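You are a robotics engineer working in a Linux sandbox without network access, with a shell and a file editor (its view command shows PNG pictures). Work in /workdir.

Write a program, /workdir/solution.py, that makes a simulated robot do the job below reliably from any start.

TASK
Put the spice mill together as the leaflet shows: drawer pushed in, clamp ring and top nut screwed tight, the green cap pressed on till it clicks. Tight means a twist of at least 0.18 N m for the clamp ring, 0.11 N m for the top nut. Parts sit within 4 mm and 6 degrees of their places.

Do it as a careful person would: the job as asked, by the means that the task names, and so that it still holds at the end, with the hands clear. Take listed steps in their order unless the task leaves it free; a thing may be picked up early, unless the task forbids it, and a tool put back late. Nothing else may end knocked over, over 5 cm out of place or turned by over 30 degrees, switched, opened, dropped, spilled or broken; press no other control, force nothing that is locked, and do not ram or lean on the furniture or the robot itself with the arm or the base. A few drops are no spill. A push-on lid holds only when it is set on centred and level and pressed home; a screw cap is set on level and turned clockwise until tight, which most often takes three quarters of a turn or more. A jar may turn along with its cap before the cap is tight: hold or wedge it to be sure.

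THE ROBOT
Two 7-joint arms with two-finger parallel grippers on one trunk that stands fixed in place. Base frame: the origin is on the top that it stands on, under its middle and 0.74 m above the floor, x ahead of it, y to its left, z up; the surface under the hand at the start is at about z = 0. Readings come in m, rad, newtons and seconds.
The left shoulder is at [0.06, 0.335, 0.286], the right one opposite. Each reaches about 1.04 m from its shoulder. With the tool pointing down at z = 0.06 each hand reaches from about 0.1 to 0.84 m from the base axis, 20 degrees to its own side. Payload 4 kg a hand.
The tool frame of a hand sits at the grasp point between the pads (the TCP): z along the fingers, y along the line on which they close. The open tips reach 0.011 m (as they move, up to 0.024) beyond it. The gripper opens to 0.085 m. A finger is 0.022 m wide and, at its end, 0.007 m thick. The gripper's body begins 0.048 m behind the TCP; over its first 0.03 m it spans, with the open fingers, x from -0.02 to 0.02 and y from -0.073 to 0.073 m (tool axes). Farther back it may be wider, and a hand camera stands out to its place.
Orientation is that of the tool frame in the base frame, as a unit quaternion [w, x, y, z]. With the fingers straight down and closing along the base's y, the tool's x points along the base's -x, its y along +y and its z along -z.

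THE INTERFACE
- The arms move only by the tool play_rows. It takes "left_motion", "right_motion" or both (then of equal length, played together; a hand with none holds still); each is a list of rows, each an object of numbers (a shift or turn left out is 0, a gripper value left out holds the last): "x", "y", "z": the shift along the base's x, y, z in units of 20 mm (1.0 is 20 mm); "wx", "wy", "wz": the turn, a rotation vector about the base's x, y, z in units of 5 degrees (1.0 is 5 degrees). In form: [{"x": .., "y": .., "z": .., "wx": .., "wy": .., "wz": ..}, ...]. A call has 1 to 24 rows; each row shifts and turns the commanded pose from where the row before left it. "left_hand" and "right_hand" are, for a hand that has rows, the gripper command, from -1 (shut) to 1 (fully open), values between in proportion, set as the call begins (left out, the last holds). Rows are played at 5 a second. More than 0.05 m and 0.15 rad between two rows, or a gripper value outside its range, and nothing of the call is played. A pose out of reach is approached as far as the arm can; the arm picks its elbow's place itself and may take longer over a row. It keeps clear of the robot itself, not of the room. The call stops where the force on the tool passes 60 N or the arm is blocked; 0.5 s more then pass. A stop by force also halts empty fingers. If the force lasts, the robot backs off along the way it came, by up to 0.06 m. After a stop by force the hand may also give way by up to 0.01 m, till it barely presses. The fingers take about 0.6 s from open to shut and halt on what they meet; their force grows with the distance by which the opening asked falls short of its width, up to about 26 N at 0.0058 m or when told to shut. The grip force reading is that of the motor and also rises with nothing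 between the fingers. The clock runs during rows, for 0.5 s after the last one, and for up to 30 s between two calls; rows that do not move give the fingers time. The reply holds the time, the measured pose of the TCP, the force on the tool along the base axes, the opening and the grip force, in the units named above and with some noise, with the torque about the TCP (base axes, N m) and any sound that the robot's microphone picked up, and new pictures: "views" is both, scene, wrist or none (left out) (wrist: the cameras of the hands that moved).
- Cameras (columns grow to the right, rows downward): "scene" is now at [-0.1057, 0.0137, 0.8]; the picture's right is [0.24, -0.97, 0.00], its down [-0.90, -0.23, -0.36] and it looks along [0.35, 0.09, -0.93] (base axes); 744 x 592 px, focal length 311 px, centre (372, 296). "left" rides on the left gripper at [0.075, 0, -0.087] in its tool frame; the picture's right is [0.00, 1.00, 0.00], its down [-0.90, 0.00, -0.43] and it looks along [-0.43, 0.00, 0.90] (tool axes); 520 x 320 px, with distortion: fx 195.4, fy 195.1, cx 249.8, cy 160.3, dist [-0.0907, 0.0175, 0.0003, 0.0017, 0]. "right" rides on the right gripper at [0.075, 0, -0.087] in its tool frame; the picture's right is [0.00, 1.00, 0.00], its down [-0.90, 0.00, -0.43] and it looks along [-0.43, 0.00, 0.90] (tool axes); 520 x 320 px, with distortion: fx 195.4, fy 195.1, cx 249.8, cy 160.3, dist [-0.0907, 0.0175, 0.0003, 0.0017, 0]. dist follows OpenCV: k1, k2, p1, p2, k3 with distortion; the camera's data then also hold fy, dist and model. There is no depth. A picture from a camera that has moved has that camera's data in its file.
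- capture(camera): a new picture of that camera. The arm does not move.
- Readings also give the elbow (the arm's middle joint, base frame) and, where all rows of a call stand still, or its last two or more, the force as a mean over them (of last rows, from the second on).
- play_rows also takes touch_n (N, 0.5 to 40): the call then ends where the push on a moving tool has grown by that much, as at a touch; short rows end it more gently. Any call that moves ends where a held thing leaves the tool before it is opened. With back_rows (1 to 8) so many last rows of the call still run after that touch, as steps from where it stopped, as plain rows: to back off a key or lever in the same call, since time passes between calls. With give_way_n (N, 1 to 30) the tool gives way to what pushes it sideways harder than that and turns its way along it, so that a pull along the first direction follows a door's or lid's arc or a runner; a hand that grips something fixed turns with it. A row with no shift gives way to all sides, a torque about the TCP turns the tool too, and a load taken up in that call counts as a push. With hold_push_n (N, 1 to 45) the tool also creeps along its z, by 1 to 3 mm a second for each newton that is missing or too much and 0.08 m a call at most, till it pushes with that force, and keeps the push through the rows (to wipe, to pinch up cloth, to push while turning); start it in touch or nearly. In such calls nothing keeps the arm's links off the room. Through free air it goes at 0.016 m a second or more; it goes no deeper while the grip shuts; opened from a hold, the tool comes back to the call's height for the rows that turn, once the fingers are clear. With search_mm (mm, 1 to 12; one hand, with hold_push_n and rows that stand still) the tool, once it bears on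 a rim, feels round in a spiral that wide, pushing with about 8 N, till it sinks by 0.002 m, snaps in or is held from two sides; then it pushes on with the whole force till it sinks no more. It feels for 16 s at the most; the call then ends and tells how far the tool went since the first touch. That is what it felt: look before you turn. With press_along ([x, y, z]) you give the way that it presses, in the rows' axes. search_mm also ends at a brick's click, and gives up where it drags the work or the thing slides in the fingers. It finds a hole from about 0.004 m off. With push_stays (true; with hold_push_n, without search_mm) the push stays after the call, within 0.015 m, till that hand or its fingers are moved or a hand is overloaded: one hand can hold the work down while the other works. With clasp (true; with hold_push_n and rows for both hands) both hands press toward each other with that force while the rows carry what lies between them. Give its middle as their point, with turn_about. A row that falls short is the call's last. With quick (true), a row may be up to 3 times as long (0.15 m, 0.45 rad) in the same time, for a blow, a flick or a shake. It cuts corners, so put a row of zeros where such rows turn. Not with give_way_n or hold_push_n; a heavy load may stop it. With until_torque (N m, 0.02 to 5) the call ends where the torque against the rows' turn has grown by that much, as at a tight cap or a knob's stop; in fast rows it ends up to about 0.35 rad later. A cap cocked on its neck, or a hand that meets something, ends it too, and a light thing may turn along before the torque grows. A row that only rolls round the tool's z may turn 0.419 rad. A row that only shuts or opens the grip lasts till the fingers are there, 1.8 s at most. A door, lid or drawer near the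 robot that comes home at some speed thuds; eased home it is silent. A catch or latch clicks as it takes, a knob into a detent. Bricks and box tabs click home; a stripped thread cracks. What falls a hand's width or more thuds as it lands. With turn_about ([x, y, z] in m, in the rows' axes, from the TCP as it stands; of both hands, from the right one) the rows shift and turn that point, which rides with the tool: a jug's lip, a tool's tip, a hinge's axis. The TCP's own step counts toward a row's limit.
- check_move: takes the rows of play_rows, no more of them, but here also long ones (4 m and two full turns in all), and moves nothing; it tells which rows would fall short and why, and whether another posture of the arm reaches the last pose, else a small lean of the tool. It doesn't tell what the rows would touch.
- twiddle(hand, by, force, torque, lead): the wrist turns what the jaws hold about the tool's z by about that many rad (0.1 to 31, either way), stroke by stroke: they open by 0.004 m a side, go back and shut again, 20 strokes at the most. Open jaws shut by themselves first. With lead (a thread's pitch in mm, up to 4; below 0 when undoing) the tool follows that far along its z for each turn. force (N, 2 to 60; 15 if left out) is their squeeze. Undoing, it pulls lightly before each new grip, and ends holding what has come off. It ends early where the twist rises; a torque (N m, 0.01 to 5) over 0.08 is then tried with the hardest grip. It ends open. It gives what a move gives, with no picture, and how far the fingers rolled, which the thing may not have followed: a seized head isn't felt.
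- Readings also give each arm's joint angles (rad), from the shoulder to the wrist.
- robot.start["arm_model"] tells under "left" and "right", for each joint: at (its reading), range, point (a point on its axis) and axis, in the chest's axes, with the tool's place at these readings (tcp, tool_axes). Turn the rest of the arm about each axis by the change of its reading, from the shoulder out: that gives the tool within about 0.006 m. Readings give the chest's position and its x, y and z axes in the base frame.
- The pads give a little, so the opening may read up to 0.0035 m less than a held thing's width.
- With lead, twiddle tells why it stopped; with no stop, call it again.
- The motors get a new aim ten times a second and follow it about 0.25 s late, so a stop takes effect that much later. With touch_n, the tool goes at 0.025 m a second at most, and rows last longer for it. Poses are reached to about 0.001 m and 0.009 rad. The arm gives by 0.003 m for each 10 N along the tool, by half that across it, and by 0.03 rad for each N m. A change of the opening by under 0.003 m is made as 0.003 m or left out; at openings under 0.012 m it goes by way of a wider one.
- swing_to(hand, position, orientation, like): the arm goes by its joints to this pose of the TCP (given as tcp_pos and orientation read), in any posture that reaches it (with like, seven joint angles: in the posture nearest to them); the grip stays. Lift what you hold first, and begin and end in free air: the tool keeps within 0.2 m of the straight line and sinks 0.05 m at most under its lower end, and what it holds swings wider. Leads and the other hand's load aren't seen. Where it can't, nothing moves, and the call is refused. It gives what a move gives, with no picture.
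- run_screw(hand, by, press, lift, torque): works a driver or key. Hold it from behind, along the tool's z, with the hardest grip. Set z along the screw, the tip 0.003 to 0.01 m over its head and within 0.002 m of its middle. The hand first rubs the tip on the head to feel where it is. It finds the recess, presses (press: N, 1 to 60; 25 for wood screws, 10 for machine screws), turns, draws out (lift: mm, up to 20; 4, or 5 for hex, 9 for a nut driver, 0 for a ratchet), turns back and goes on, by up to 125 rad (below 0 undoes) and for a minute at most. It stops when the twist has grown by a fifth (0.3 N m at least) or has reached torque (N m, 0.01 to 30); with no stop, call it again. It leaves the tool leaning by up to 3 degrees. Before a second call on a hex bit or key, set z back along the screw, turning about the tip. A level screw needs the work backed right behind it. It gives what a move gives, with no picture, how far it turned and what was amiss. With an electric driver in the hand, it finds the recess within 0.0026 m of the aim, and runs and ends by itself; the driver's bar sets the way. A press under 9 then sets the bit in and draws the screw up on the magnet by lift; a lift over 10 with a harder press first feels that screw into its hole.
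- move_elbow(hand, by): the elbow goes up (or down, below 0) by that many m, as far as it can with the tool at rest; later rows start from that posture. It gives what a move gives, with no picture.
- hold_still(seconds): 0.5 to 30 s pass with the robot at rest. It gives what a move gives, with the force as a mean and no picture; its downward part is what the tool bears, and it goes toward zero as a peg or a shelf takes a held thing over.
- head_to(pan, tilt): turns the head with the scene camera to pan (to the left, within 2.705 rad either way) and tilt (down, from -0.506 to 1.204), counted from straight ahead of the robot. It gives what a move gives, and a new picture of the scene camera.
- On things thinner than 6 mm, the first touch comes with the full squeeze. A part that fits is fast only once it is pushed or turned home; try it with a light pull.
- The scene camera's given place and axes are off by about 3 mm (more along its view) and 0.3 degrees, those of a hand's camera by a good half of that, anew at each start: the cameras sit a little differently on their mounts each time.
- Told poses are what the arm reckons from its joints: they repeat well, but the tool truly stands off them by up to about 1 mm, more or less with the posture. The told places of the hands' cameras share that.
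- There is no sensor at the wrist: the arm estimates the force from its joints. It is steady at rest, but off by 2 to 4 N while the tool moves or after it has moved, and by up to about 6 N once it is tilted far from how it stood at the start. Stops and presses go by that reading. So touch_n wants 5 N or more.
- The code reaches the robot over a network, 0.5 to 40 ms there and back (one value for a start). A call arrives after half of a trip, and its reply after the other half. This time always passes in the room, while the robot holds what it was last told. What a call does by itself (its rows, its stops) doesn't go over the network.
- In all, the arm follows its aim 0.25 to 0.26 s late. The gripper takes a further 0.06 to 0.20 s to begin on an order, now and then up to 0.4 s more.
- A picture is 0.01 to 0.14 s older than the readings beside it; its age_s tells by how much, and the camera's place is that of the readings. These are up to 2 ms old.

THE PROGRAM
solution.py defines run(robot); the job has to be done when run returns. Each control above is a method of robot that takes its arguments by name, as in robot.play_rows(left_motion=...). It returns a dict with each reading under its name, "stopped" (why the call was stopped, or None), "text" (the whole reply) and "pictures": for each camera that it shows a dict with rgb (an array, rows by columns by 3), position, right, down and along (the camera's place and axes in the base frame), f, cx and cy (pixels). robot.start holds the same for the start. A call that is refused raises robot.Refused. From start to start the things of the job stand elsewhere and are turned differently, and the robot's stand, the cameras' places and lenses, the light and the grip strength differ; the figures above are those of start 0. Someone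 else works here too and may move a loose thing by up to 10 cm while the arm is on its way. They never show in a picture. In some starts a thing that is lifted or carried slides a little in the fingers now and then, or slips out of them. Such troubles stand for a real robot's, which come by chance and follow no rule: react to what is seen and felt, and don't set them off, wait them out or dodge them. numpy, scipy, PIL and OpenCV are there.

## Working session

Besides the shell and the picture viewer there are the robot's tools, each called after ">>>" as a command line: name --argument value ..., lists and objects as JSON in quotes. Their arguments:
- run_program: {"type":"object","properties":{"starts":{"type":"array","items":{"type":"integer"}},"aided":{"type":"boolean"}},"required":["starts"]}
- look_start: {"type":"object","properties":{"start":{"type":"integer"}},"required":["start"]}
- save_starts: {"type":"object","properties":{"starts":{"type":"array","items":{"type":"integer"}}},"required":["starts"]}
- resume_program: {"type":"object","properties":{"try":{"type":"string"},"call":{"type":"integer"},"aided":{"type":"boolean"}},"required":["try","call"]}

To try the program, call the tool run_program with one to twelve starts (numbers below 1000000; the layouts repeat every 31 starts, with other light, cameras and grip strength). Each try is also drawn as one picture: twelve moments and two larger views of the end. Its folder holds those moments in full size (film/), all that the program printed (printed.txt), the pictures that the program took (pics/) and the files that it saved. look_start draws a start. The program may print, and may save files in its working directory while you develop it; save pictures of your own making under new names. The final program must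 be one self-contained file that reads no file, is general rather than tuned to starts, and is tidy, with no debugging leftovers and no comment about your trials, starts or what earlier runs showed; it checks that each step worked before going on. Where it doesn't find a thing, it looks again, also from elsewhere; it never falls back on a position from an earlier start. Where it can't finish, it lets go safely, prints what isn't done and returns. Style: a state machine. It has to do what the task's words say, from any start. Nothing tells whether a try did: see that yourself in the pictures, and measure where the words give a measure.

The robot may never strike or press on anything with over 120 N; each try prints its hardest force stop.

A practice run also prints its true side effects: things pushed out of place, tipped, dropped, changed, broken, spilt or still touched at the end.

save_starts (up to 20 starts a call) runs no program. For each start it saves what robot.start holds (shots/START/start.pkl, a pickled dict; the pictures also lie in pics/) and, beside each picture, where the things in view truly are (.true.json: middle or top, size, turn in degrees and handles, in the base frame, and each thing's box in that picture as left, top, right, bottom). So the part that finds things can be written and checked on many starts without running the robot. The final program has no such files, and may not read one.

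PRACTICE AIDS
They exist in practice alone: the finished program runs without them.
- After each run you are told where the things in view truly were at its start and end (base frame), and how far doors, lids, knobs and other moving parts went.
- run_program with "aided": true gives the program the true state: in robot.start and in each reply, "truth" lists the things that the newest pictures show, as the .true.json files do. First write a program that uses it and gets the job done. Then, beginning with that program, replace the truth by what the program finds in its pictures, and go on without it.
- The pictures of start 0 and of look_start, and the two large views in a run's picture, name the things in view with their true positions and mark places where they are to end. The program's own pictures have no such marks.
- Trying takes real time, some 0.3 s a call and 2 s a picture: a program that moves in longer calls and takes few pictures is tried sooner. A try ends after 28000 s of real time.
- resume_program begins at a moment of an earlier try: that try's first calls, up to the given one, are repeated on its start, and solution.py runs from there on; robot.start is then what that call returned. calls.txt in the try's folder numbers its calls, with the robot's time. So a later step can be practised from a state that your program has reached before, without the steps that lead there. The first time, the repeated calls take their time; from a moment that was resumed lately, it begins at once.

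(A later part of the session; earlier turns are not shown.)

View /workdir/pics/c.png

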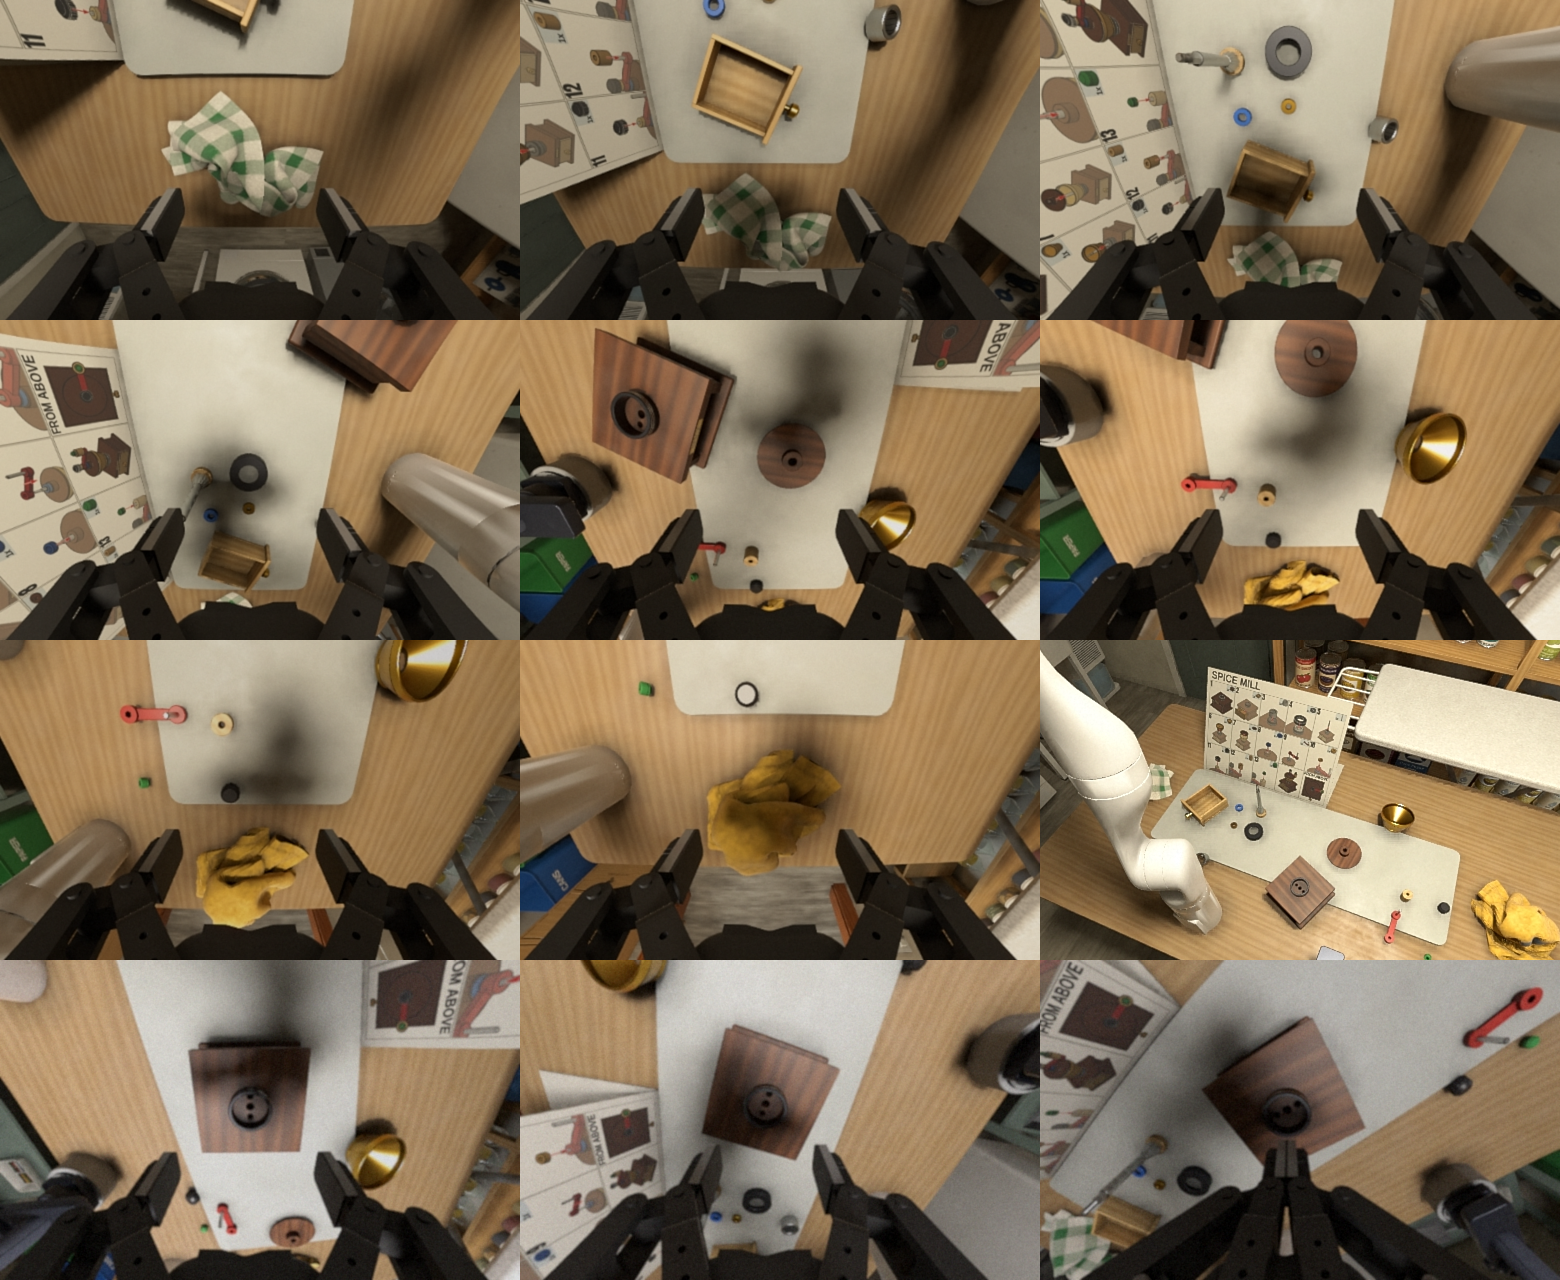

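```bash
cd /workdir && ls -la . src runs && cat src/a_geom.py
```

```text
.:
total 112
drwxr-xr-x  7 agent agent  4096 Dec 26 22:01 .
drwxr-xr-x 22 root  root   4096 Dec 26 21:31 ..
-rw-r--r--  1 agent agent   565 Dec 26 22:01 dbg.py
-rw-r--r--  1 agent agent  1183 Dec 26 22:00 dev.py
-rw-r--r--  1 agent agent   466 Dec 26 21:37 ex1.py
-rw-r--r--  1 agent agent   475 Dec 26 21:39 ex2.py
-rw-r--r--  1 agent agent  1790 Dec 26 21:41 ex3.py
-rw-r--r--  1 agent agent  2612 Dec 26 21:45 ex4.py
-rw-r--r--  1 agent agent  2505 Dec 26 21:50 ex5.py
-rw-r--r--  1 agent agent  1687 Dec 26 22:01 ex6.py
-rw-r--r--  1 agent agent  1390 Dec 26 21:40 kin0.py
-rw-r--r--  1 agent agent  2033 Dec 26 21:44 lib0.py
drwxr-xr-x  2 agent agent  4096 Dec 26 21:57 pics
drwxr-xr-x 17 agent agent  4096 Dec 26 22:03 runs
drwxr-xr-x 18 agent agent  4096 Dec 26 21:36 shots
-rw-r--r--  1 agent agent 24311 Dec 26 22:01 solution.py
drwxr-xr-x  2 agent agent  4096 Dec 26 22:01 src
drwxr-xr-x  3 agent agent  4096 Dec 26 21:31 start0
-rw-r--r--  1 agent agent   725 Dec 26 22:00 t.py
-rw-r--r--  1 agent agent   420 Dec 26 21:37 tab.py
-rw-r--r--  1 agent agent   483 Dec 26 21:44 v1.py
-rw-r--r--  1 agent agent  2360 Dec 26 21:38 vis0.py

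runs:
total 68
drwxr-xr-x 17 agent agent 4096 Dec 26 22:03 .
drwxr-xr-x  7 agent agent 4096 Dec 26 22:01 ..
drwxr-xr-x  3 agent agent 4096 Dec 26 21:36 002_start1
drwxr-xr-x  4 agent agent 4096 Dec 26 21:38 003_start0
drwxr-xr-x  4 agent agent 4096 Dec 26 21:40 004_start0
drwxr-xr-x  4 agent agent 4096 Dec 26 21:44 005_start0
drwxr-xr-x  4 agent agent 4096 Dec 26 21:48 006_start11
drwxr-xr-x  4 agent agent 4096 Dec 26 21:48 006_start13
drwxr-xr-x  4 agent agent 4096 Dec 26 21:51 007_start0
drwxr-xr-x  4 agent agent 4096 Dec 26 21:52 007_start11
drwxr-xr-x  4 agent agent 4096 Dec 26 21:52 007_start7
drwxr-xr-x  4 agent agent 4096 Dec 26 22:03 008_start0
drwxr-xr-x  4 agent agent 4096 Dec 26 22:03 008_start1
drwxr-xr-x  4 agent agent 4096 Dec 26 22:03 008_start13
drwxr-xr-x  4 agent agent 4096 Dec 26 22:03 008_start2
drwxr-xr-x  4 agent agent 4096 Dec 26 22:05 008_start5
drwxr-xr-x  4 agent agent 4096 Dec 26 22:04 008_start7

src:
total 32
drwxr-xr-x 2 agent agent 4096 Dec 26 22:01 .
drwxr-xr-x 7 agent agent 4096 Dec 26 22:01 ..
-rw-r--r-- 1 agent agent 8030 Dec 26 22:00 a_geom.py
-rw-r--r-- 1 agent agent 7440 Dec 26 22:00 c_view.py
-rw-r--r-- 1 agent agent 6589 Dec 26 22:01 e_arm.py
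import itertools
from dataclasses import dataclass

import cv2
import numpy as np
from scipy import ndimage
from scipy.spatial.transform import Rotation

# ----------------------------------------------------------------------------
# Geometry
# ----------------------------------------------------------------------------

MM = 1e-3
EX, EY, EZ = np.eye(3)


def unit(v):
    v = np.asarray(v, float)
    return v / (np.linalg.norm(v, axis=-1, keepdims=True) + 1e-12)


def turn(vector):
    return Rotation.from_rotvec(np.array(vector, float)).as_matrix()


def about(axis, degrees):
    return turn(unit(axis) * np.radians(degrees))


def turn_between(start, end):
    """The rotation vector that takes one orientation to another."""
    return Rotation.from_matrix(end @ start.T).as_rotvec()


def angle(a, b):
    return float(np.degrees(np.arccos(np.clip(unit(a) @ unit(b), -1, 1))))


def wrap(degrees, period=360.0):
    return (degrees + period / 2) % period - period / 2


def heading(degrees):
    return about(EZ, degrees) @ EX


def bearing(v):
    return float(np.degrees(np.arctan2(v[1], v[0])))


def frame(z, x):
    """The orientation with this z axis whose x axis lies nearest to x."""
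    z = unit(z)
    x = np.asarray(x, float) - z * (z @ x)
    if np.linalg.norm(x) < 1e-6:
        return frame(z, np.roll(z, 1) + [0.1, 0.2, 0.3])
    x = unit(x)
    return np.column_stack([x, np.cross(z, x), z])


class Pose:
    """A place and an orientation; `a @ b` chains poses, `a(points)` maps points."""

    def __init__(self, p=(0, 0, 0), R=None):
        self.p = np.array(p, float)
        self.R = np.eye(3) if R is None else np.array(R, float)

    def __matmul__(self, other):
        return Pose(self(other.p), self.R @ other.R)

    def __call__(self, points):
        return np.asarray(points) @ self.R.T + self.p

    @property
    def inv(self):
        return Pose(-self.p @ self.R, self.R.T)

    @property
    def z(self):
        return self.R[:, 2]

    @property
    def yaw(self):
        return bearing(self.R[:, 0])

    @property
    def tilt(self):
        return angle(self.z, EZ)

    def shifted(self, shift):
        return Pose(self.p + shift, self.R)

    def turned(self, rotation, pivot):
        return Pose(rotation @ (self.p - pivot) + pivot, rotation @ self.R)


# ----------------------------------------------------------------------------
# Solids and the edges that a camera sees of them (sizes are given in mm)
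# ----------------------------------------------------------------------------


def along_line(a, b, spacing):
    n = max(1, int(round(np.linalg.norm(b - a) / spacing)))
    points = a + np.outer((np.arange(n) + 0.5) / n, b - a)
    return points, np.tile(unit(b - a), (n, 1))


class Block:
    def __init__(self, xs, ys, zs):
        self.span = np.sort(np.array([xs, ys, zs], float)) * MM
        self.middle = self.span.mean(1)
        self.half = self.span[:, 1] - self.middle
        self.corners = np.array(list(itertools.product(*self.span)))
        self.lines = [(self.corners[i], self.corners[i | bit])
                      for bit in (1, 2, 4) for i in range(8) if not i & bit]

    def distance(self, points):
        d = np.abs(points - self.middle) - self.half
        return np.maximum(np.maximum(d[..., 0], d[..., 1]), d[..., 2])

    def creases(self, spacing):
        return [along_line(a, b, spacing) for a, b in self.lines]

    def contours(self, eye, spacing):
        return []


class Lathe:
    """A turned solid, from its anticlockwise outline of (radius, height)."""

    CELL = 0.25 * MM

    def __init__(self, outline, at=(0, 0, 0), axis=EZ):
        self.outline = np.array(outline, float) * MM
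        self.pose = Pose(np.array(at) * MM, frame(axis, EX))
        self.back = self.pose.inv
        self.origin = np.array([0, self.outline[:, 1].min() - 4 * MM])
        cells = (self.outline - self.origin) / self.CELL
        size = cells.max(0).astype(int) + 17
        filled = np.zeros(size[::-1], np.uint8)
        cv2.fillPoly(filled, [np.round(cells).astype(np.int32)], 1)
        self.field = self.CELL * (ndimage.distance_transform_edt(1 - filled)
                                  - np.maximum(ndimage.distance_transform_edt(filled) - 1, 0))

    def distance(self, points):
        local = self.back(points)
        r = np.hypot(local[..., 0], local[..., 1]) / self.CELL
        z = (local[..., 2] - self.origin[1]) / self.CELL
        j = np.clip(r + 0.5, 0, self.field.shape[1] - 1).astype(int)
        i = np.clip(z + 0.5, 0, self.field.shape[0] - 1).astype(int)
        return self.field[i, j] + self.CELL * np.maximum(np.hypot(r - j, z - i) - 1, 0)

    def creases(self, spacing):
        rings = []
        for r, z in self.outline[self.outline[:, 0] > 0]:
            a = np.linspace(0, 2 * np.pi, max(6, int(2 * np.pi * r / spacing)), endpoint=False)
            c, s = np.cos(a), np.sin(a)
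            rings.append((self.pose(np.column_stack([r * c, r * s, z + 0 * a])),
                          np.column_stack([-s, c, 0 * a]) @ self.pose.R.T))
        return rings

    def contours(self, eye, spacing):
        eye = self.back(eye)
        far, towards = np.hypot(eye[0], eye[1]) + 1e-9, np.arctan2(eye[1], eye[0])
        lines = []
        for (r0, z0), (r1, z1) in zip(self.outline, np.roll(self.outline, -1, 0)):
            if z1 - z0 < 1.5 * MM:
                continue
            cosine = (r0 + (r1 - r0) / (z1 - z0) * (eye[2] - z0)) / far
            if abs(cosine) < 1:
                for a in towards + np.arccos(cosine) * np.array([-1, 1]):
                    ends = self.pose([[r * np.cos(a), r * np.sin(a), z] for r, z in ((r0, z0), (r1, z1))])
                    lines.append(along_line(*ends, spacing))
        return lines


class Shape:
    """A rigid thing made of solids."""

    def __init__(self, *solids):
        self.solids = solids
        self.crease_cache = {}
        self.points = self.creases(4 * MM)[0]
        self.low, self.high = self.points.min(0), self.points.max(0)
        self.middle = (self.low + self.high) / 2
        self.radius = float(np.linalg.norm(self.points - self.middle, axis=1).max())

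    def distance(self, points):
        return np.min([solid.distance(points) for solid in self.solids], axis=0)

    def creases(self, spacing):
        if spacing not in self.crease_cache:
            pieces = [piece for solid in self.solids for piece in solid.creases(spacing)]
            self.crease_cache[spacing] = [np.vstack(part) for part in zip(*pieces)]
        return self.crease_cache[spacing]

    def hides(self, points, eye):
        """Which points, in its own frame, this thing covers as seen from the eye."""
        rays = unit(eye - points)
        nearest = np.einsum('ij,ij->i', self.middle - points, rays)
        miss = np.linalg.norm(points + rays * nearest[:, None] - self.middle, axis=1)
        gone = np.maximum(nearest - self.radius, 0.6 * MM)
        hidden = np.zeros(len(points), bool)
        live = np.flatnonzero(miss < self.radius)
        steps = np.arange(8)
        stride = np.full(len(points), 0.5 * MM)
        while len(live):
            t = gone[live, None] + stride[live, None] * steps
            depth = self.distance(points[live, None] + t[..., None] * rays[live, None])
            hidden[live] = (depth < -0.2 * MM).any(1)
            gone[live] = t[:, -1] + np.maximum(depth[:, -1], stride[live])
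            stride[live] = np.minimum(stride[live] * 2, 3 * MM)
            live = live[~hidden[live] & (gone[live] < nearest[live] + self.radius)]
        return hidden

    def edges(self, eye, spacing):
        """Points and tangents, in its own frame, of the edges in sight from the eye."""
        spacing = 2.0 ** (round(2 * np.log2(spacing)) / 2)
        pieces = [self.creases(spacing)] + [c for s in self.solids for c in s.contours(eye, spacing)]
        points, tangents = (np.vstack(part) for part in zip(*pieces))
        seen = ~self.hides(points, eye)
        return points[seen], tangents[seen]
```

```bash
cd /workdir && cat src/c_view.py src/e_arm.py
```

```text
# ----------------------------------------------------------------------------
# Pictures and fitting shapes to them
# ----------------------------------------------------------------------------


class View:
    """A picture with its camera's pose, and the things known to be in its way."""

    def __init__(self, picture, camera=None):
        self.rgb = cv2.GaussianBlur(np.asarray(picture['rgb'], np.float32), (0, 0), 0.6)
        self.size = np.array(self.rgb.shape[1::-1])
        self.camera = camera or told_camera(picture)
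        self.focal = np.array([picture['f'], picture.get('fy', picture['f'])])
        self.centre = np.array([picture['cx'], picture['cy']])
        self.dist = np.asarray(picture.get('dist', np.zeros(5)), float)
        self.clear = np.ones(self.rgb.shape[:2], bool)
        self.screens = []
        self.directions = None

    def pixels(self, points):
        local = (np.asarray(points) - self.camera.p) @ self.camera.R
        depth = np.maximum(local[..., 2], 1e-4)
        x, y = np.clip(local[..., 0] / depth, -3, 3), np.clip(local[..., 1] / depth, -3, 3)
        k1, k2, p1, p2, k3 = self.dist
        r2 = x * x + y * y
        scale = 1 + r2 * (k1 + r2 * (k2 + r2 * k3))
        bent = np.stack([x * scale + 2 * p1 * x * y + p2 * (r2 + 2 * x * x),
                         y * scale + p1 * (r2 + 2 * y * y) + 2 * p2 * x * y], -1)
        return bent * self.focal + self.centre

    def shows(self, uv, border=2):
        inside = ((uv >= border) & (uv <= self.size - 1 - border)).all(-1)
        return inside & self.lookup(self.clear, uv)

    def lookup(self, image, uv):
        cell = np.clip(uv + 0.5, 0, self.size - 1).astype(int)
        return image[cell[..., 1], cell[..., 0]]

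    def sample(self, uv, image=None):
        uv = np.asarray(uv, np.float32)
        return cv2.remap(self.rgb if image is None else image, uv[..., 0], uv[..., 1],
                         cv2.INTER_LINEAR, borderMode=cv2.BORDER_REPLICATE)

    def metres_per_pixel(self, point):
        return float(np.linalg.norm(point - self.camera.p) / self.focal[0])

    def unscreened(self, points):
        free = np.ones(len(points), bool)
        for shape, pose in self.screens:
            back = pose.inv
            free &= ~shape.hides(back(points), back(self.camera.p))
        return free

    def edges(self, shape, pose, pitch=2.5):
        """The shape's edges that this picture should show, about `pitch` pixels apart."""
        middle = pose(shape.middle)
        spacing = max(pitch * self.metres_per_pixel(middle), shape.radius / 30)
        points, tangents = shape.edges(pose.inv(self.camera.p), spacing)
        placed = pose(points)
        keep = self.shows(self.pixels(placed)) & self.unscreened(placed)
        return points[keep], tangents[keep]

    def normals(self, points, tangents):
        uv = self.pixels(points)
        run = unit(self.pixels(points + 0.1 * MM * tangents) - uv)
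        return uv, np.column_stack([-run[:, 1], run[:, 0]])

    def nearest_edges(self, uv, normals, reach):
        """For each pixel, how far along its normal the likeliest edge lies, and how clear it is."""
        offsets = np.arange(-np.ceil(2 * reach) - 1.5, np.ceil(2 * reach) + 1.6, 0.5)
        line = uv[:, None] + offsets[:, None] * normals[:, None]
        side = np.column_stack([normals[:, 1], -normals[:, 0]])[:, None]
        profile = (self.sample(line - side) + self.sample(line) + self.sample(line + side)) / 3
        slope = np.linalg.norm(profile[:, 2:] - profile[:, :-2], axis=2)
        contrast = slope / (profile[:, 1:-1].mean(2) + 40)
        before, here, after = slope[:, :-2], slope[:, 1:-1], slope[:, 2:]
        clarity = contrast[:, 1:-1] ** 2 / (contrast[:, 1:-1] ** 2 + 0.06 ** 2)
        clarity *= (here >= before) & (here > after)
        places = offsets[2:-2] + 0.25 * (after - before) / np.maximum(2 * here - before - after, 1e-6)
        best = np.argmax(clarity * np.exp(-0.5 * (offsets[2:-2] / reach) ** 2), axis=1)
        rows = np.arange(len(uv))
        return np.where(clarity[rows, best] > 0, places[rows, best], 0), clarity[rows, best]

    def agreement(self, uv, normals):
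        """How well the picture's gradients line up with these normals, from -1 to 1."""
        if self.directions is None:
            gx, gy = (cv2.Sobel(self.rgb, cv2.CV_32F, *d, scale=1 / 8) for d in ((1, 0), (0, 1)))
            xx, yy, xy = (gx * gx).sum(2), (gy * gy).sum(2), (gx * gy).sum(2)
            norm = xx + yy + (0.05 * (self.rgb.mean(2) + 40)) ** 2
            self.directions = np.dstack([xx - yy, 2 * xy]) * (self.clear / norm)[..., None]
        found = self.lookup(self.directions, uv)
        nx, ny = normals[..., 0], normals[..., 1]
        return found[..., 0] * (nx * nx - ny * ny) + found[..., 1] * 2 * nx * ny


def told_camera(picture):
    axes = np.column_stack([picture['right'], picture['down'], picture['along']])
    return Pose(picture['position'], Rotation.from_matrix(axes).as_matrix())


def freedom(shift, degrees, axes=None):
    """How far a fit may stray: mm along and degrees about each of these axes."""
    axes = np.eye(3) if axes is None else axes
    spread = np.concatenate([np.broadcast_to(shift, 3) * MM, np.radians(np.broadcast_to(degrees, 3))])
    return np.kron(np.eye(2), axes.T) / spread[:, None]


@dataclass
class Fit:
    pose: Pose
    support: float = 0.0
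    samples: int = 0


def fit_shape(shape, guess, views, prior, reaches=(3, 2, 1.2, 0.8), carriers=None):
    """Pulls a shape's edges onto those in the views, held back by the prior.

    With carriers, the pose is counted from each view's own carrier (the hand that holds the thing).
    """
    pose, support, count = guess, 0.0, 0
    carriers = carriers or [Pose()] * len(views)
    for stage, reach in enumerate(reaches):
        if stage % 2 == 0:
            edges = [view.edges(shape, carrier @ pose) for view, carrier in zip(views, carriers)]
        middle = pose(shape.middle)
        rows, gaps, weights = [], [], []
        for view, carrier, (points, tangents) in zip(views, carriers, edges):
            if len(points) < 4:
                continue
            placed = carrier(pose(points))
            uv, normals = view.normals(placed, tangents @ (carrier.R @ pose.R).T)
            gap, clarity = view.nearest_edges(uv, normals, reach)
            pull = np.column_stack([((view.pixels(placed + 0.1 * MM * axis) - uv) * normals).sum(1)
                                    for axis in carrier.R.T]) / (0.1 * MM)
            rows.append(np.hstack([pull, np.cross(pose(points) - middle, pull)]))
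            gaps.append(gap)
            weights.append(clarity)
        if not rows:
            return Fit(guess)
        rows, gaps, weights = np.vstack(rows), np.concatenate(gaps), np.concatenate(weights)
        strayed = np.concatenate([middle - guess(shape.middle), turn_between(guess.R, pose.R)])
        step = np.zeros(6)
        for _ in range(4):
            trust = weights / (1 + ((gaps - rows @ step) / (0.6 * reach)) ** 2) ** 2
            step = np.linalg.solve(rows.T @ (rows * trust[:, None]) + prior.T @ prior,
                                   rows.T @ (trust * gaps) - prior.T @ prior @ strayed)
        pose = pose.turned(turn(step[3:]), middle).shifted(step[:3])
        support, count = float(np.mean(weights * np.exp(-0.5 * ((gaps - rows @ step) / 0.7) ** 2))), len(gaps)
    return Fit(pose, support, count)


# ----------------------------------------------------------------------------
# The arms
# ----------------------------------------------------------------------------

UPPER_ARM, FOREARM, WRIST_TO_TCP = 0.421, 0.314, 0.3095
WIDEST = 0.085
MOUNT = Pose([0.075, 0, -0.087], frame([-0.43, 0, 0.9], EY))


def tip_reach(opening):
    """How far the fingertips stand beyond the TCP at this opening."""
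    return np.sqrt(0.05715 ** 2 - (opening / 2 - 0.0055) ** 2) - 0.0326


def swung(a, b):
    """The shortest rotation that takes direction a to direction b."""
    return turn(unit(np.cross(a, b)) * np.radians(angle(a, b)))


class Hand:
    """One arm: its latest readings, the pose that it was told, and what it can reach."""

    def __init__(self, name, start):
        self.name = name
        self.side = 1 if name == 'left' else -1
        self.shoulder = np.add(start['arm_model'][name]['point'][1], start['chest position'])
        self.mount = MOUNT
        self.read(start)
        self.aim = self.pose

    def read(self, reply):
        w, x, y, z = reply[self.name + '_orientation']
        self.pose = Pose(reply[self.name + '_tcp_pos'], Rotation.from_quat([x, y, z, w]).as_matrix())
        self.force = np.array(reply[self.name + '_contact_force'])
        self.moment = np.array(reply[self.name + '_moment'])
        self.opening = reply[self.name + '_opening']
        self.joints = np.array(reply[self.name + '_joint angles'])
        self.elbow = np.array(reply[self.name + '_elbow'])

    def posture(self, p, z):
        """Elbow, wrist and the elbow's axis for a tool at p pointing along z, with the elbow up."""
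        wrist = p - WRIST_TO_TCP * z
        span = np.linalg.norm(wrist - self.shoulder)
        out = (wrist - self.shoulder) / span
        hinge = unit(np.cross(EZ, out))
        run = (UPPER_ARM ** 2 - FOREARM ** 2 + span ** 2) / (2 * span)
        rise = np.sqrt(max(UPPER_ARM ** 2 - run ** 2, 0))
        return self.shoulder + run * out + rise * np.cross(out, hinge), wrist, hinge

    def unrolled(self, p, z):
        """The tool's orientation with the wrist in the middle of its roll."""
        elbow, wrist, hinge = self.posture(p, z)
        y = -swung(wrist - elbow, z) @ hinge
        return np.column_stack([np.cross(y, z), y, z])

    def roll(self, pose):
        return bearing(self.unrolled(pose.p, pose.z).T @ pose.R[:, 0])

    def strain(self, pose):
        """How near a pose is to the arm's limits: 0 is easy, over 1 is out of reach."""
        elbow, wrist, hinge = self.posture(pose.p, pose.z)
        span = np.linalg.norm(wrist - self.shoulder)
        outward = wrist - self.shoulder
        if np.hypot(*outward[:2]) < 0.12 or abs(bearing(outward)) > 125:
            return 2.0
        return max(0.0, (0.30 - span) / 0.047, (span - 0.64) / 0.07,
                   (angle(wrist - elbow, pose.z) - 90) / 20, (abs(self.roll(pose)) - 100) / 42)

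    def straight(self, start, end, stride=0.045, sweep=0.14):
        """Poses on the straight way from start to end, one for each row."""
        spin = turn_between(start.R, end.R)
        n = int(np.ceil(max(np.linalg.norm(end.p - start.p) / stride, np.linalg.norm(spin) / sweep, 1e-3)))
        return [Pose(start.p + (end.p - start.p) * k / n, turn(spin * k / n) @ start.R) for k in range(1, n + 1)]

    def across(self, start, end):
        """Poses from start to end that go round the shoulder and keep the wrist within its roll."""
        joint = self.side * np.degrees(self.joints[6])
        first = self.roll(start)
        if abs(first) > 145:
            first = joint + wrap(first - joint)
        last = self.roll(end)
        lean = turn_between(np.eye(3), swung(start.z, end.z))
        gaps = [np.hypot(*(pose.p - WRIST_TO_TCP * pose.z - self.shoulder)[:2]) for pose in (start, end)]

        def at(s):
            z = turn(lean * s) @ start.z
            p = start.p + (end.p - start.p) * s
            outward = (p - WRIST_TO_TCP * z - self.shoulder) * [1, 1, 0]
            p = p + unit(outward) * max(0.0, min(*gaps, 0.27) - np.linalg.norm(outward))
            return Pose(p, self.unrolled(p, z) @ about(EZ, first + (last - first) * s))

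        for n in itertools.count(len(self.straight(start, end))):
            way = [start] + [at(k / n) for k in range(1, n + 1)]
            if all(np.linalg.norm(b.p - a.p) < 0.048 and np.linalg.norm(turn_between(a.R, b.R)) < 0.147
                   for a, b in zip(way, way[1:])):
                return way[1:]


class Rig:
    """The robot's two arms and its cameras."""

    def __init__(self, robot):
        self.robot = robot
        self.left, self.right = self.hands = Hand('left', robot.start), Hand('right', robot.start)
        self.reply = robot.start

    def other(self, hand):
        return self.right if hand is self.left else self.left

    def take(self, reply):
        self.reply = reply
        for hand in self.hands:
            hand.read(reply)
        return reply

    def play(self, ways, grips=None, **options):
        """Takes each hand through its list of poses; gives the reason if it was stopped."""
        length = max(len(way) for way in ways.values())
        for first in range(0, length, 24):
            call = dict(options)
            for hand, way in ways.items():
                rows = []
                for k in range(first, min(first + 24, length)):
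                    pose = way[min(k, len(way) - 1)]
                    step = np.concatenate([(pose.p - hand.aim.p) / 0.02,
                                           turn_between(hand.aim.R, pose.R) / np.radians(5)])
                    rows.append(dict(zip(('x', 'y', 'z', 'wx', 'wy', 'wz'), np.round(step, 6).tolist())))
                    hand.aim = pose
                call[hand.name + '_motion'] = rows
                if grips and grips.get(hand) is not None and first == 0:
                    call[hand.name + '_hand'] = float(np.clip(2 * grips[hand] / WIDEST - 1, -1, 1))
            stopped = self.take(self.robot.play_rows(**call))['stopped']
            yielding = 'hold_push_n' in options or 'give_way_n' in options
            for hand in ways:
                if stopped or yielding:
                    hand.aim = hand.pose
            if stopped:
                return stopped
        return None

    def move(self, hand, pose, grip=None, stride=0.045, sweep=0.14, **options):
        return self.play({hand: hand.straight(hand.aim, pose, stride, sweep)}, {hand: grip}, **options)

    def grip(self, hand, opening):
        return self.play({hand: [hand.aim]}, {hand: opening})
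```

```bash
cd /workdir && cat dbg.py dev.py vis0.py tab.py; ls ex*.py; cat solution.py | tail -60
```

```text
import pickle, time
def save(name, obj): pickle.dump(obj, open(name + '.pkl', 'wb'))
def snap(rig, cam, name):
    o = rig.robot.capture(camera=cam)
    save(name, (o['pictures'][cam], {k: v for k, v in {**rig.reply, **o}.items() if k not in ('pictures', 'arm_model')}))
    return o
def tell(rig, h, tag=''):
    print(tag, 't', rig.reply['time'], 'p', np.round(h.pose.p * 1e3, 1), 'err', np.round((h.pose.p - h.aim.p) * 1e3, 1), 'F', h.force, 'M', h.moment, 'op', h.opening, 'stop', rig.reply['stopped'])
def truth(o): return {t['name']: t for t in o['truth']}
import glob,pickle,json,sys,time,os
from PIL import Image
_src=''.join(open(f).read() for f in sorted(glob.glob('/workdir/src/[a-y]_*.py')))
exec(compile(_src,'all.py','exec'))
np.set_printoptions(precision=2,suppress=True,linewidth=200)
from vis0 import tile,load,loadpic
def q2R(q): return Rotation.from_quat([q[1],q[2],q[3],q[0]]).as_matrix()
def overlay(view,items,c=None,w=None,size=400,gamma=0.7,col=(0,255,0)):
    c=items[0][1](items[0][0].middle) if c is None else c; w=w or items[0][0].radius*2.3
    uv=view.pixels(c); half=w/view.metres_per_pixel(c)/2/max(0.5,unit(c-view.camera.p)@view.camera.z); k=size/2/half
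    M=np.array([[k,0,size/2-k*uv[0]],[0,k,size/2-k*uv[1]]])
    im=cv2.warpAffine(view.rgb,M,(size,size),flags=cv2.INTER_CUBIC); im=np.clip(im,0,255); im=(255*(im/max(60,np.percentile(im,99.5))).clip(0,1)**gamma).astype(np.uint8).copy()
    for sh,pose in items:
        P,T=view.edges(sh,pose,pitch=2)
        for u in view.pixels(pose(P))*k+M[:,2]: cv2.circle(im,(int(u[0]*16),int(u[1]*16)),12,col,-1,cv2.LINE_AA,4)
    return im
def label(im,t): cv2.putText(im,str(t),(3,14),0,0.45,(0,0,0),3); cv2.putText(im,str(t),(3,14),0,0.45,(255,255,0),1); return im
import numpy as np, cv2, pickle, json
from PIL import Image
def project(p,X):
    X=np.asarray(X,float); d=X-np.asarray(p['position'])
    z=d@np.asarray(p['along']); x=d@np.asarray(p['right'])/z; y=d@np.asarray(p['down'])/z
    if 'dist' in p:
        k1,k2,p1,p2,k3=p['dist']; r2=x*x+y*y; s=1+k1*r2+k2*r2*r2+k3*r2**3
        x,y=x*s+2*p1*x*y+p2*(r2+2*x*x), y*s+p1*(r2+2*y*y)+2*p2*x*y
    return np.stack([p['f']*x+p['cx'],p.get('fy',p['f'])*y+p['cy']],-1)
def rays(p,uv):
    uv=np.asarray(uv,float); K=np.array([[p['f'],0,p['cx']],[0,p.get('fy',p['f']),p['cy']],[0,0,1]])
    n=cv2.undistortPointsIter(uv.reshape(-1,1,2),K,np.asarray(p.get('dist',np.zeros(5)),float),None,None,(3,30,1e-9)).reshape(uv.shape)
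    d=n[...,:1]*np.asarray(p['right'])+n[...,1:]*np.asarray(p['down'])+np.asarray(p['along'])
    return d/np.linalg.norm(d,axis=-1,keepdims=True)
def onz(p,uv,z):
    d=rays(p,uv); c=np.asarray(p['position']); return c+d*((z-c[2])/d[...,2:])
def tri(ps,uvs):
    A=np.zeros((3,3));b=np.zeros(3)
    for p,uv in zip(ps,uvs):
        d=rays(p,uv); M=np.eye(3)-np.outer(d,d); A+=M; b+=M@np.asarray(p['position'])
    return np.linalg.solve(A,b)
def plane(p,o,u,v,w,h,res,interp=cv2.INTER_CUBIC):
    """picture of the plane through o; columns along u, rows along v"""
    i,j=np.meshgrid((np.arange(int(w/res))-(int(w/res)-1)/2)*res,(np.arange(int(h/res))-(int(h/res)-1)/2)*res)
    X=np.asarray(o)+i[...,None]*np.asarray(u)+j[...,None]*np.asarray(v)
    m=project(p,X).astype(np.float32)
    return cv2.remap(p['rgb'],m[...,0],m[...,1],interp)
def facing(p,c,w,res,up=(0,0,1)):
    a=np.asarray(c)-np.asarray(p['position']); a/=np.linalg.norm(a)
    u=np.cross(a,up)
    if np.linalg.norm(u)<0.15: u=np.cross(a,(1,0,0))
    u/=np.linalg.norm(u); v=np.cross(a,u)
    return plane(p,c,u,v,w,w,res)
def tile(ims,n,name):
    h=max(i.shape[0] for i in ims); w=max(i.shape[1] for i in ims)
    W=np.zeros((h*((len(ims)+n-1)//n),w*n,3),np.uint8)
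    for k,i in enumerate(ims):
        if i.ndim==2: i=np.repeat(i[...,None],3,2)
        W[k//n*h:k//n*h+i.shape[0],k%n*w:k%n*w+i.shape[1]]=i
    Image.fromarray(W).save(name)
def load(f): return pickle.load(open(f,'rb'))
def loadpic(f):
    p=json.load(open(f[:-4]+'.json')); p={k:(np.array(v) if isinstance(v,list) else v) for k,v in p.items()}
    p['rgb']=np.array(Image.open(f).convert('RGB')); return p
import json,glob,sys,collections
D=collections.defaultdict(dict)
for s in sorted(int(x.split('/')[1]) for x in glob.glob('shots/*')):
    for c in ['scene','left','right']:
        for t in json.load(open(f'shots/{s}/pics/000_{c}.true.json'))['things']:
            D[t['name']][s]=t
for n,d in D.items():
    print('==',n)
    for s,t in d.items():
        print(s,{k:v for k,v in t.items() if k not in('name','box')})
ex1.py
ex2.py
ex3.py
ex4.py
ex5.py
ex6.py
                rows = []
                for k in range(first, min(first + 24, length)):
                    pose = way[min(k, len(way) - 1)]
                    step = np.concatenate([(pose.p - hand.aim.p) / 0.02,
                                           turn_between(hand.aim.R, pose.R) / np.radians(5)])
                    rows.append(dict(zip(('x', 'y', 'z', 'wx', 'wy', 'wz'), np.round(step, 6).tolist())))
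                    hand.aim = pose
                call[hand.name + '_motion'] = rows
                if grips and grips.get(hand) is not None and first == 0:
                    call[hand.name + '_hand'] = float(np.clip(2 * grips[hand] / WIDEST - 1, -1, 1))
            stopped = self.take(self.robot.play_rows(**call))['stopped']
            yielding = 'hold_push_n' in options or 'give_way_n' in options
            for hand in ways:
                if stopped or yielding:
                    hand.aim = hand.pose
            if stopped:
                return stopped
        return None

    def move(self, hand, pose, grip=None, stride=0.045, sweep=0.14, **options):
        return self.play({hand: hand.straight(hand.aim, pose, stride, sweep)}, {hand: grip}, **options)

    def grip(self, hand, opening):
        return self.play({hand: [hand.aim]}, {hand: opening})


import pickle, time
def save(name, obj): pickle.dump(obj, open(name + '.pkl', 'wb'))
def snap(rig, cam, name):
    o = rig.robot.capture(camera=cam)
    save(name, (o['pictures'][cam], {k: v for k, v in {**rig.reply, **o}.items() if k not in ('pictures', 'arm_model')}))
    return o
def tell(rig, h, tag=''):
    print(tag, 't', rig.reply['time'], 'p', np.round(h.pose.p * 1e3, 1), 'err', np.round((h.pose.p - h.aim.p) * 1e3, 1), 'F', h.force, 'M', h.moment, 'op', h.opening, 'stop', rig.reply['stopped'])
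def truth(o): return {t['name']: t for t in o['truth']}
def run(robot):
    t0=time.time(); rig=Rig(robot); T=truth(robot.start); L,R=rig.hands
    def tool(h,y,z=0.19,x=0.32): return Pose([x,y,z],frame(-EZ,-h.side*EY))
    park={h:Pose(h.shoulder*[1,1,0]+0.36*heading(h.side*70)+0.33*EZ,frame(-EZ,heading(0))) for h in rig.hands}
    rig.play({h:h.across(h.aim,park[h]) for h in rig.hands}); snap(rig,'scene','scene')
    for h in rig.hands: print(h.joints,h.roll(h.pose),h.elbow)
    yc=T['white work board']['centre'][1]
    ys=yc+np.linspace(0.45,-0.45,8)
    for k in range(4):
        goal={L:Pose([0.32,ys[k],0.19],frame(-EZ,-EY)),R:Pose([0.32,ys[k+4],0.19],frame(-EZ,EY))}
        goal[L]=goal[L].shifted(0.04*EY); goal[R]=goal[R].shifted(-0.04*EY)
        rig.play({h:h.across(h.aim,goal[h]) for h in rig.hands})
        for h in rig.hands:
            snap(rig,h.name,f'sv{k}{h.name}')
            if k in(0,3): print(np.round(h.joints,2),round(h.roll(h.pose)),round(h.strain(h.pose),2),rig.reply['stopped'])
    if T['spice mill box']['tilt']==0 and T['spice mill box']['centre'][0]>0.3:
        rig.play({h:h.across(h.aim,park[h]) for h in rig.hands})
        for h,n in((L,'spice mill box'),(R,'spice mill box')):
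            c=np.array(T[n]['centre'])*[1,1,0]
            for i,(z,r,g) in enumerate([(0.19,-120,.085),(0.19,-40,.085),(0.19,40,.06),(0.19,120,.04),(0.17,120,.02),(0.17,0,0),(0.17,-120,.085)]):
                p=c+z*EZ
                rig.play({h:h.across(h.aim,Pose(p,h.unrolled(p,-EZ)@about(EZ,r)))+[]},{h:g}); snap(rig,h.name,f'cal{i}{h.name}')
            rig.play({h:h.across(h.aim,park[h])})
        print(robot.check_move(left_motion=[{'x':-10,'y':-10,'z':-14}]))
    print(time.time()-t0,rig.reply['time'])
```

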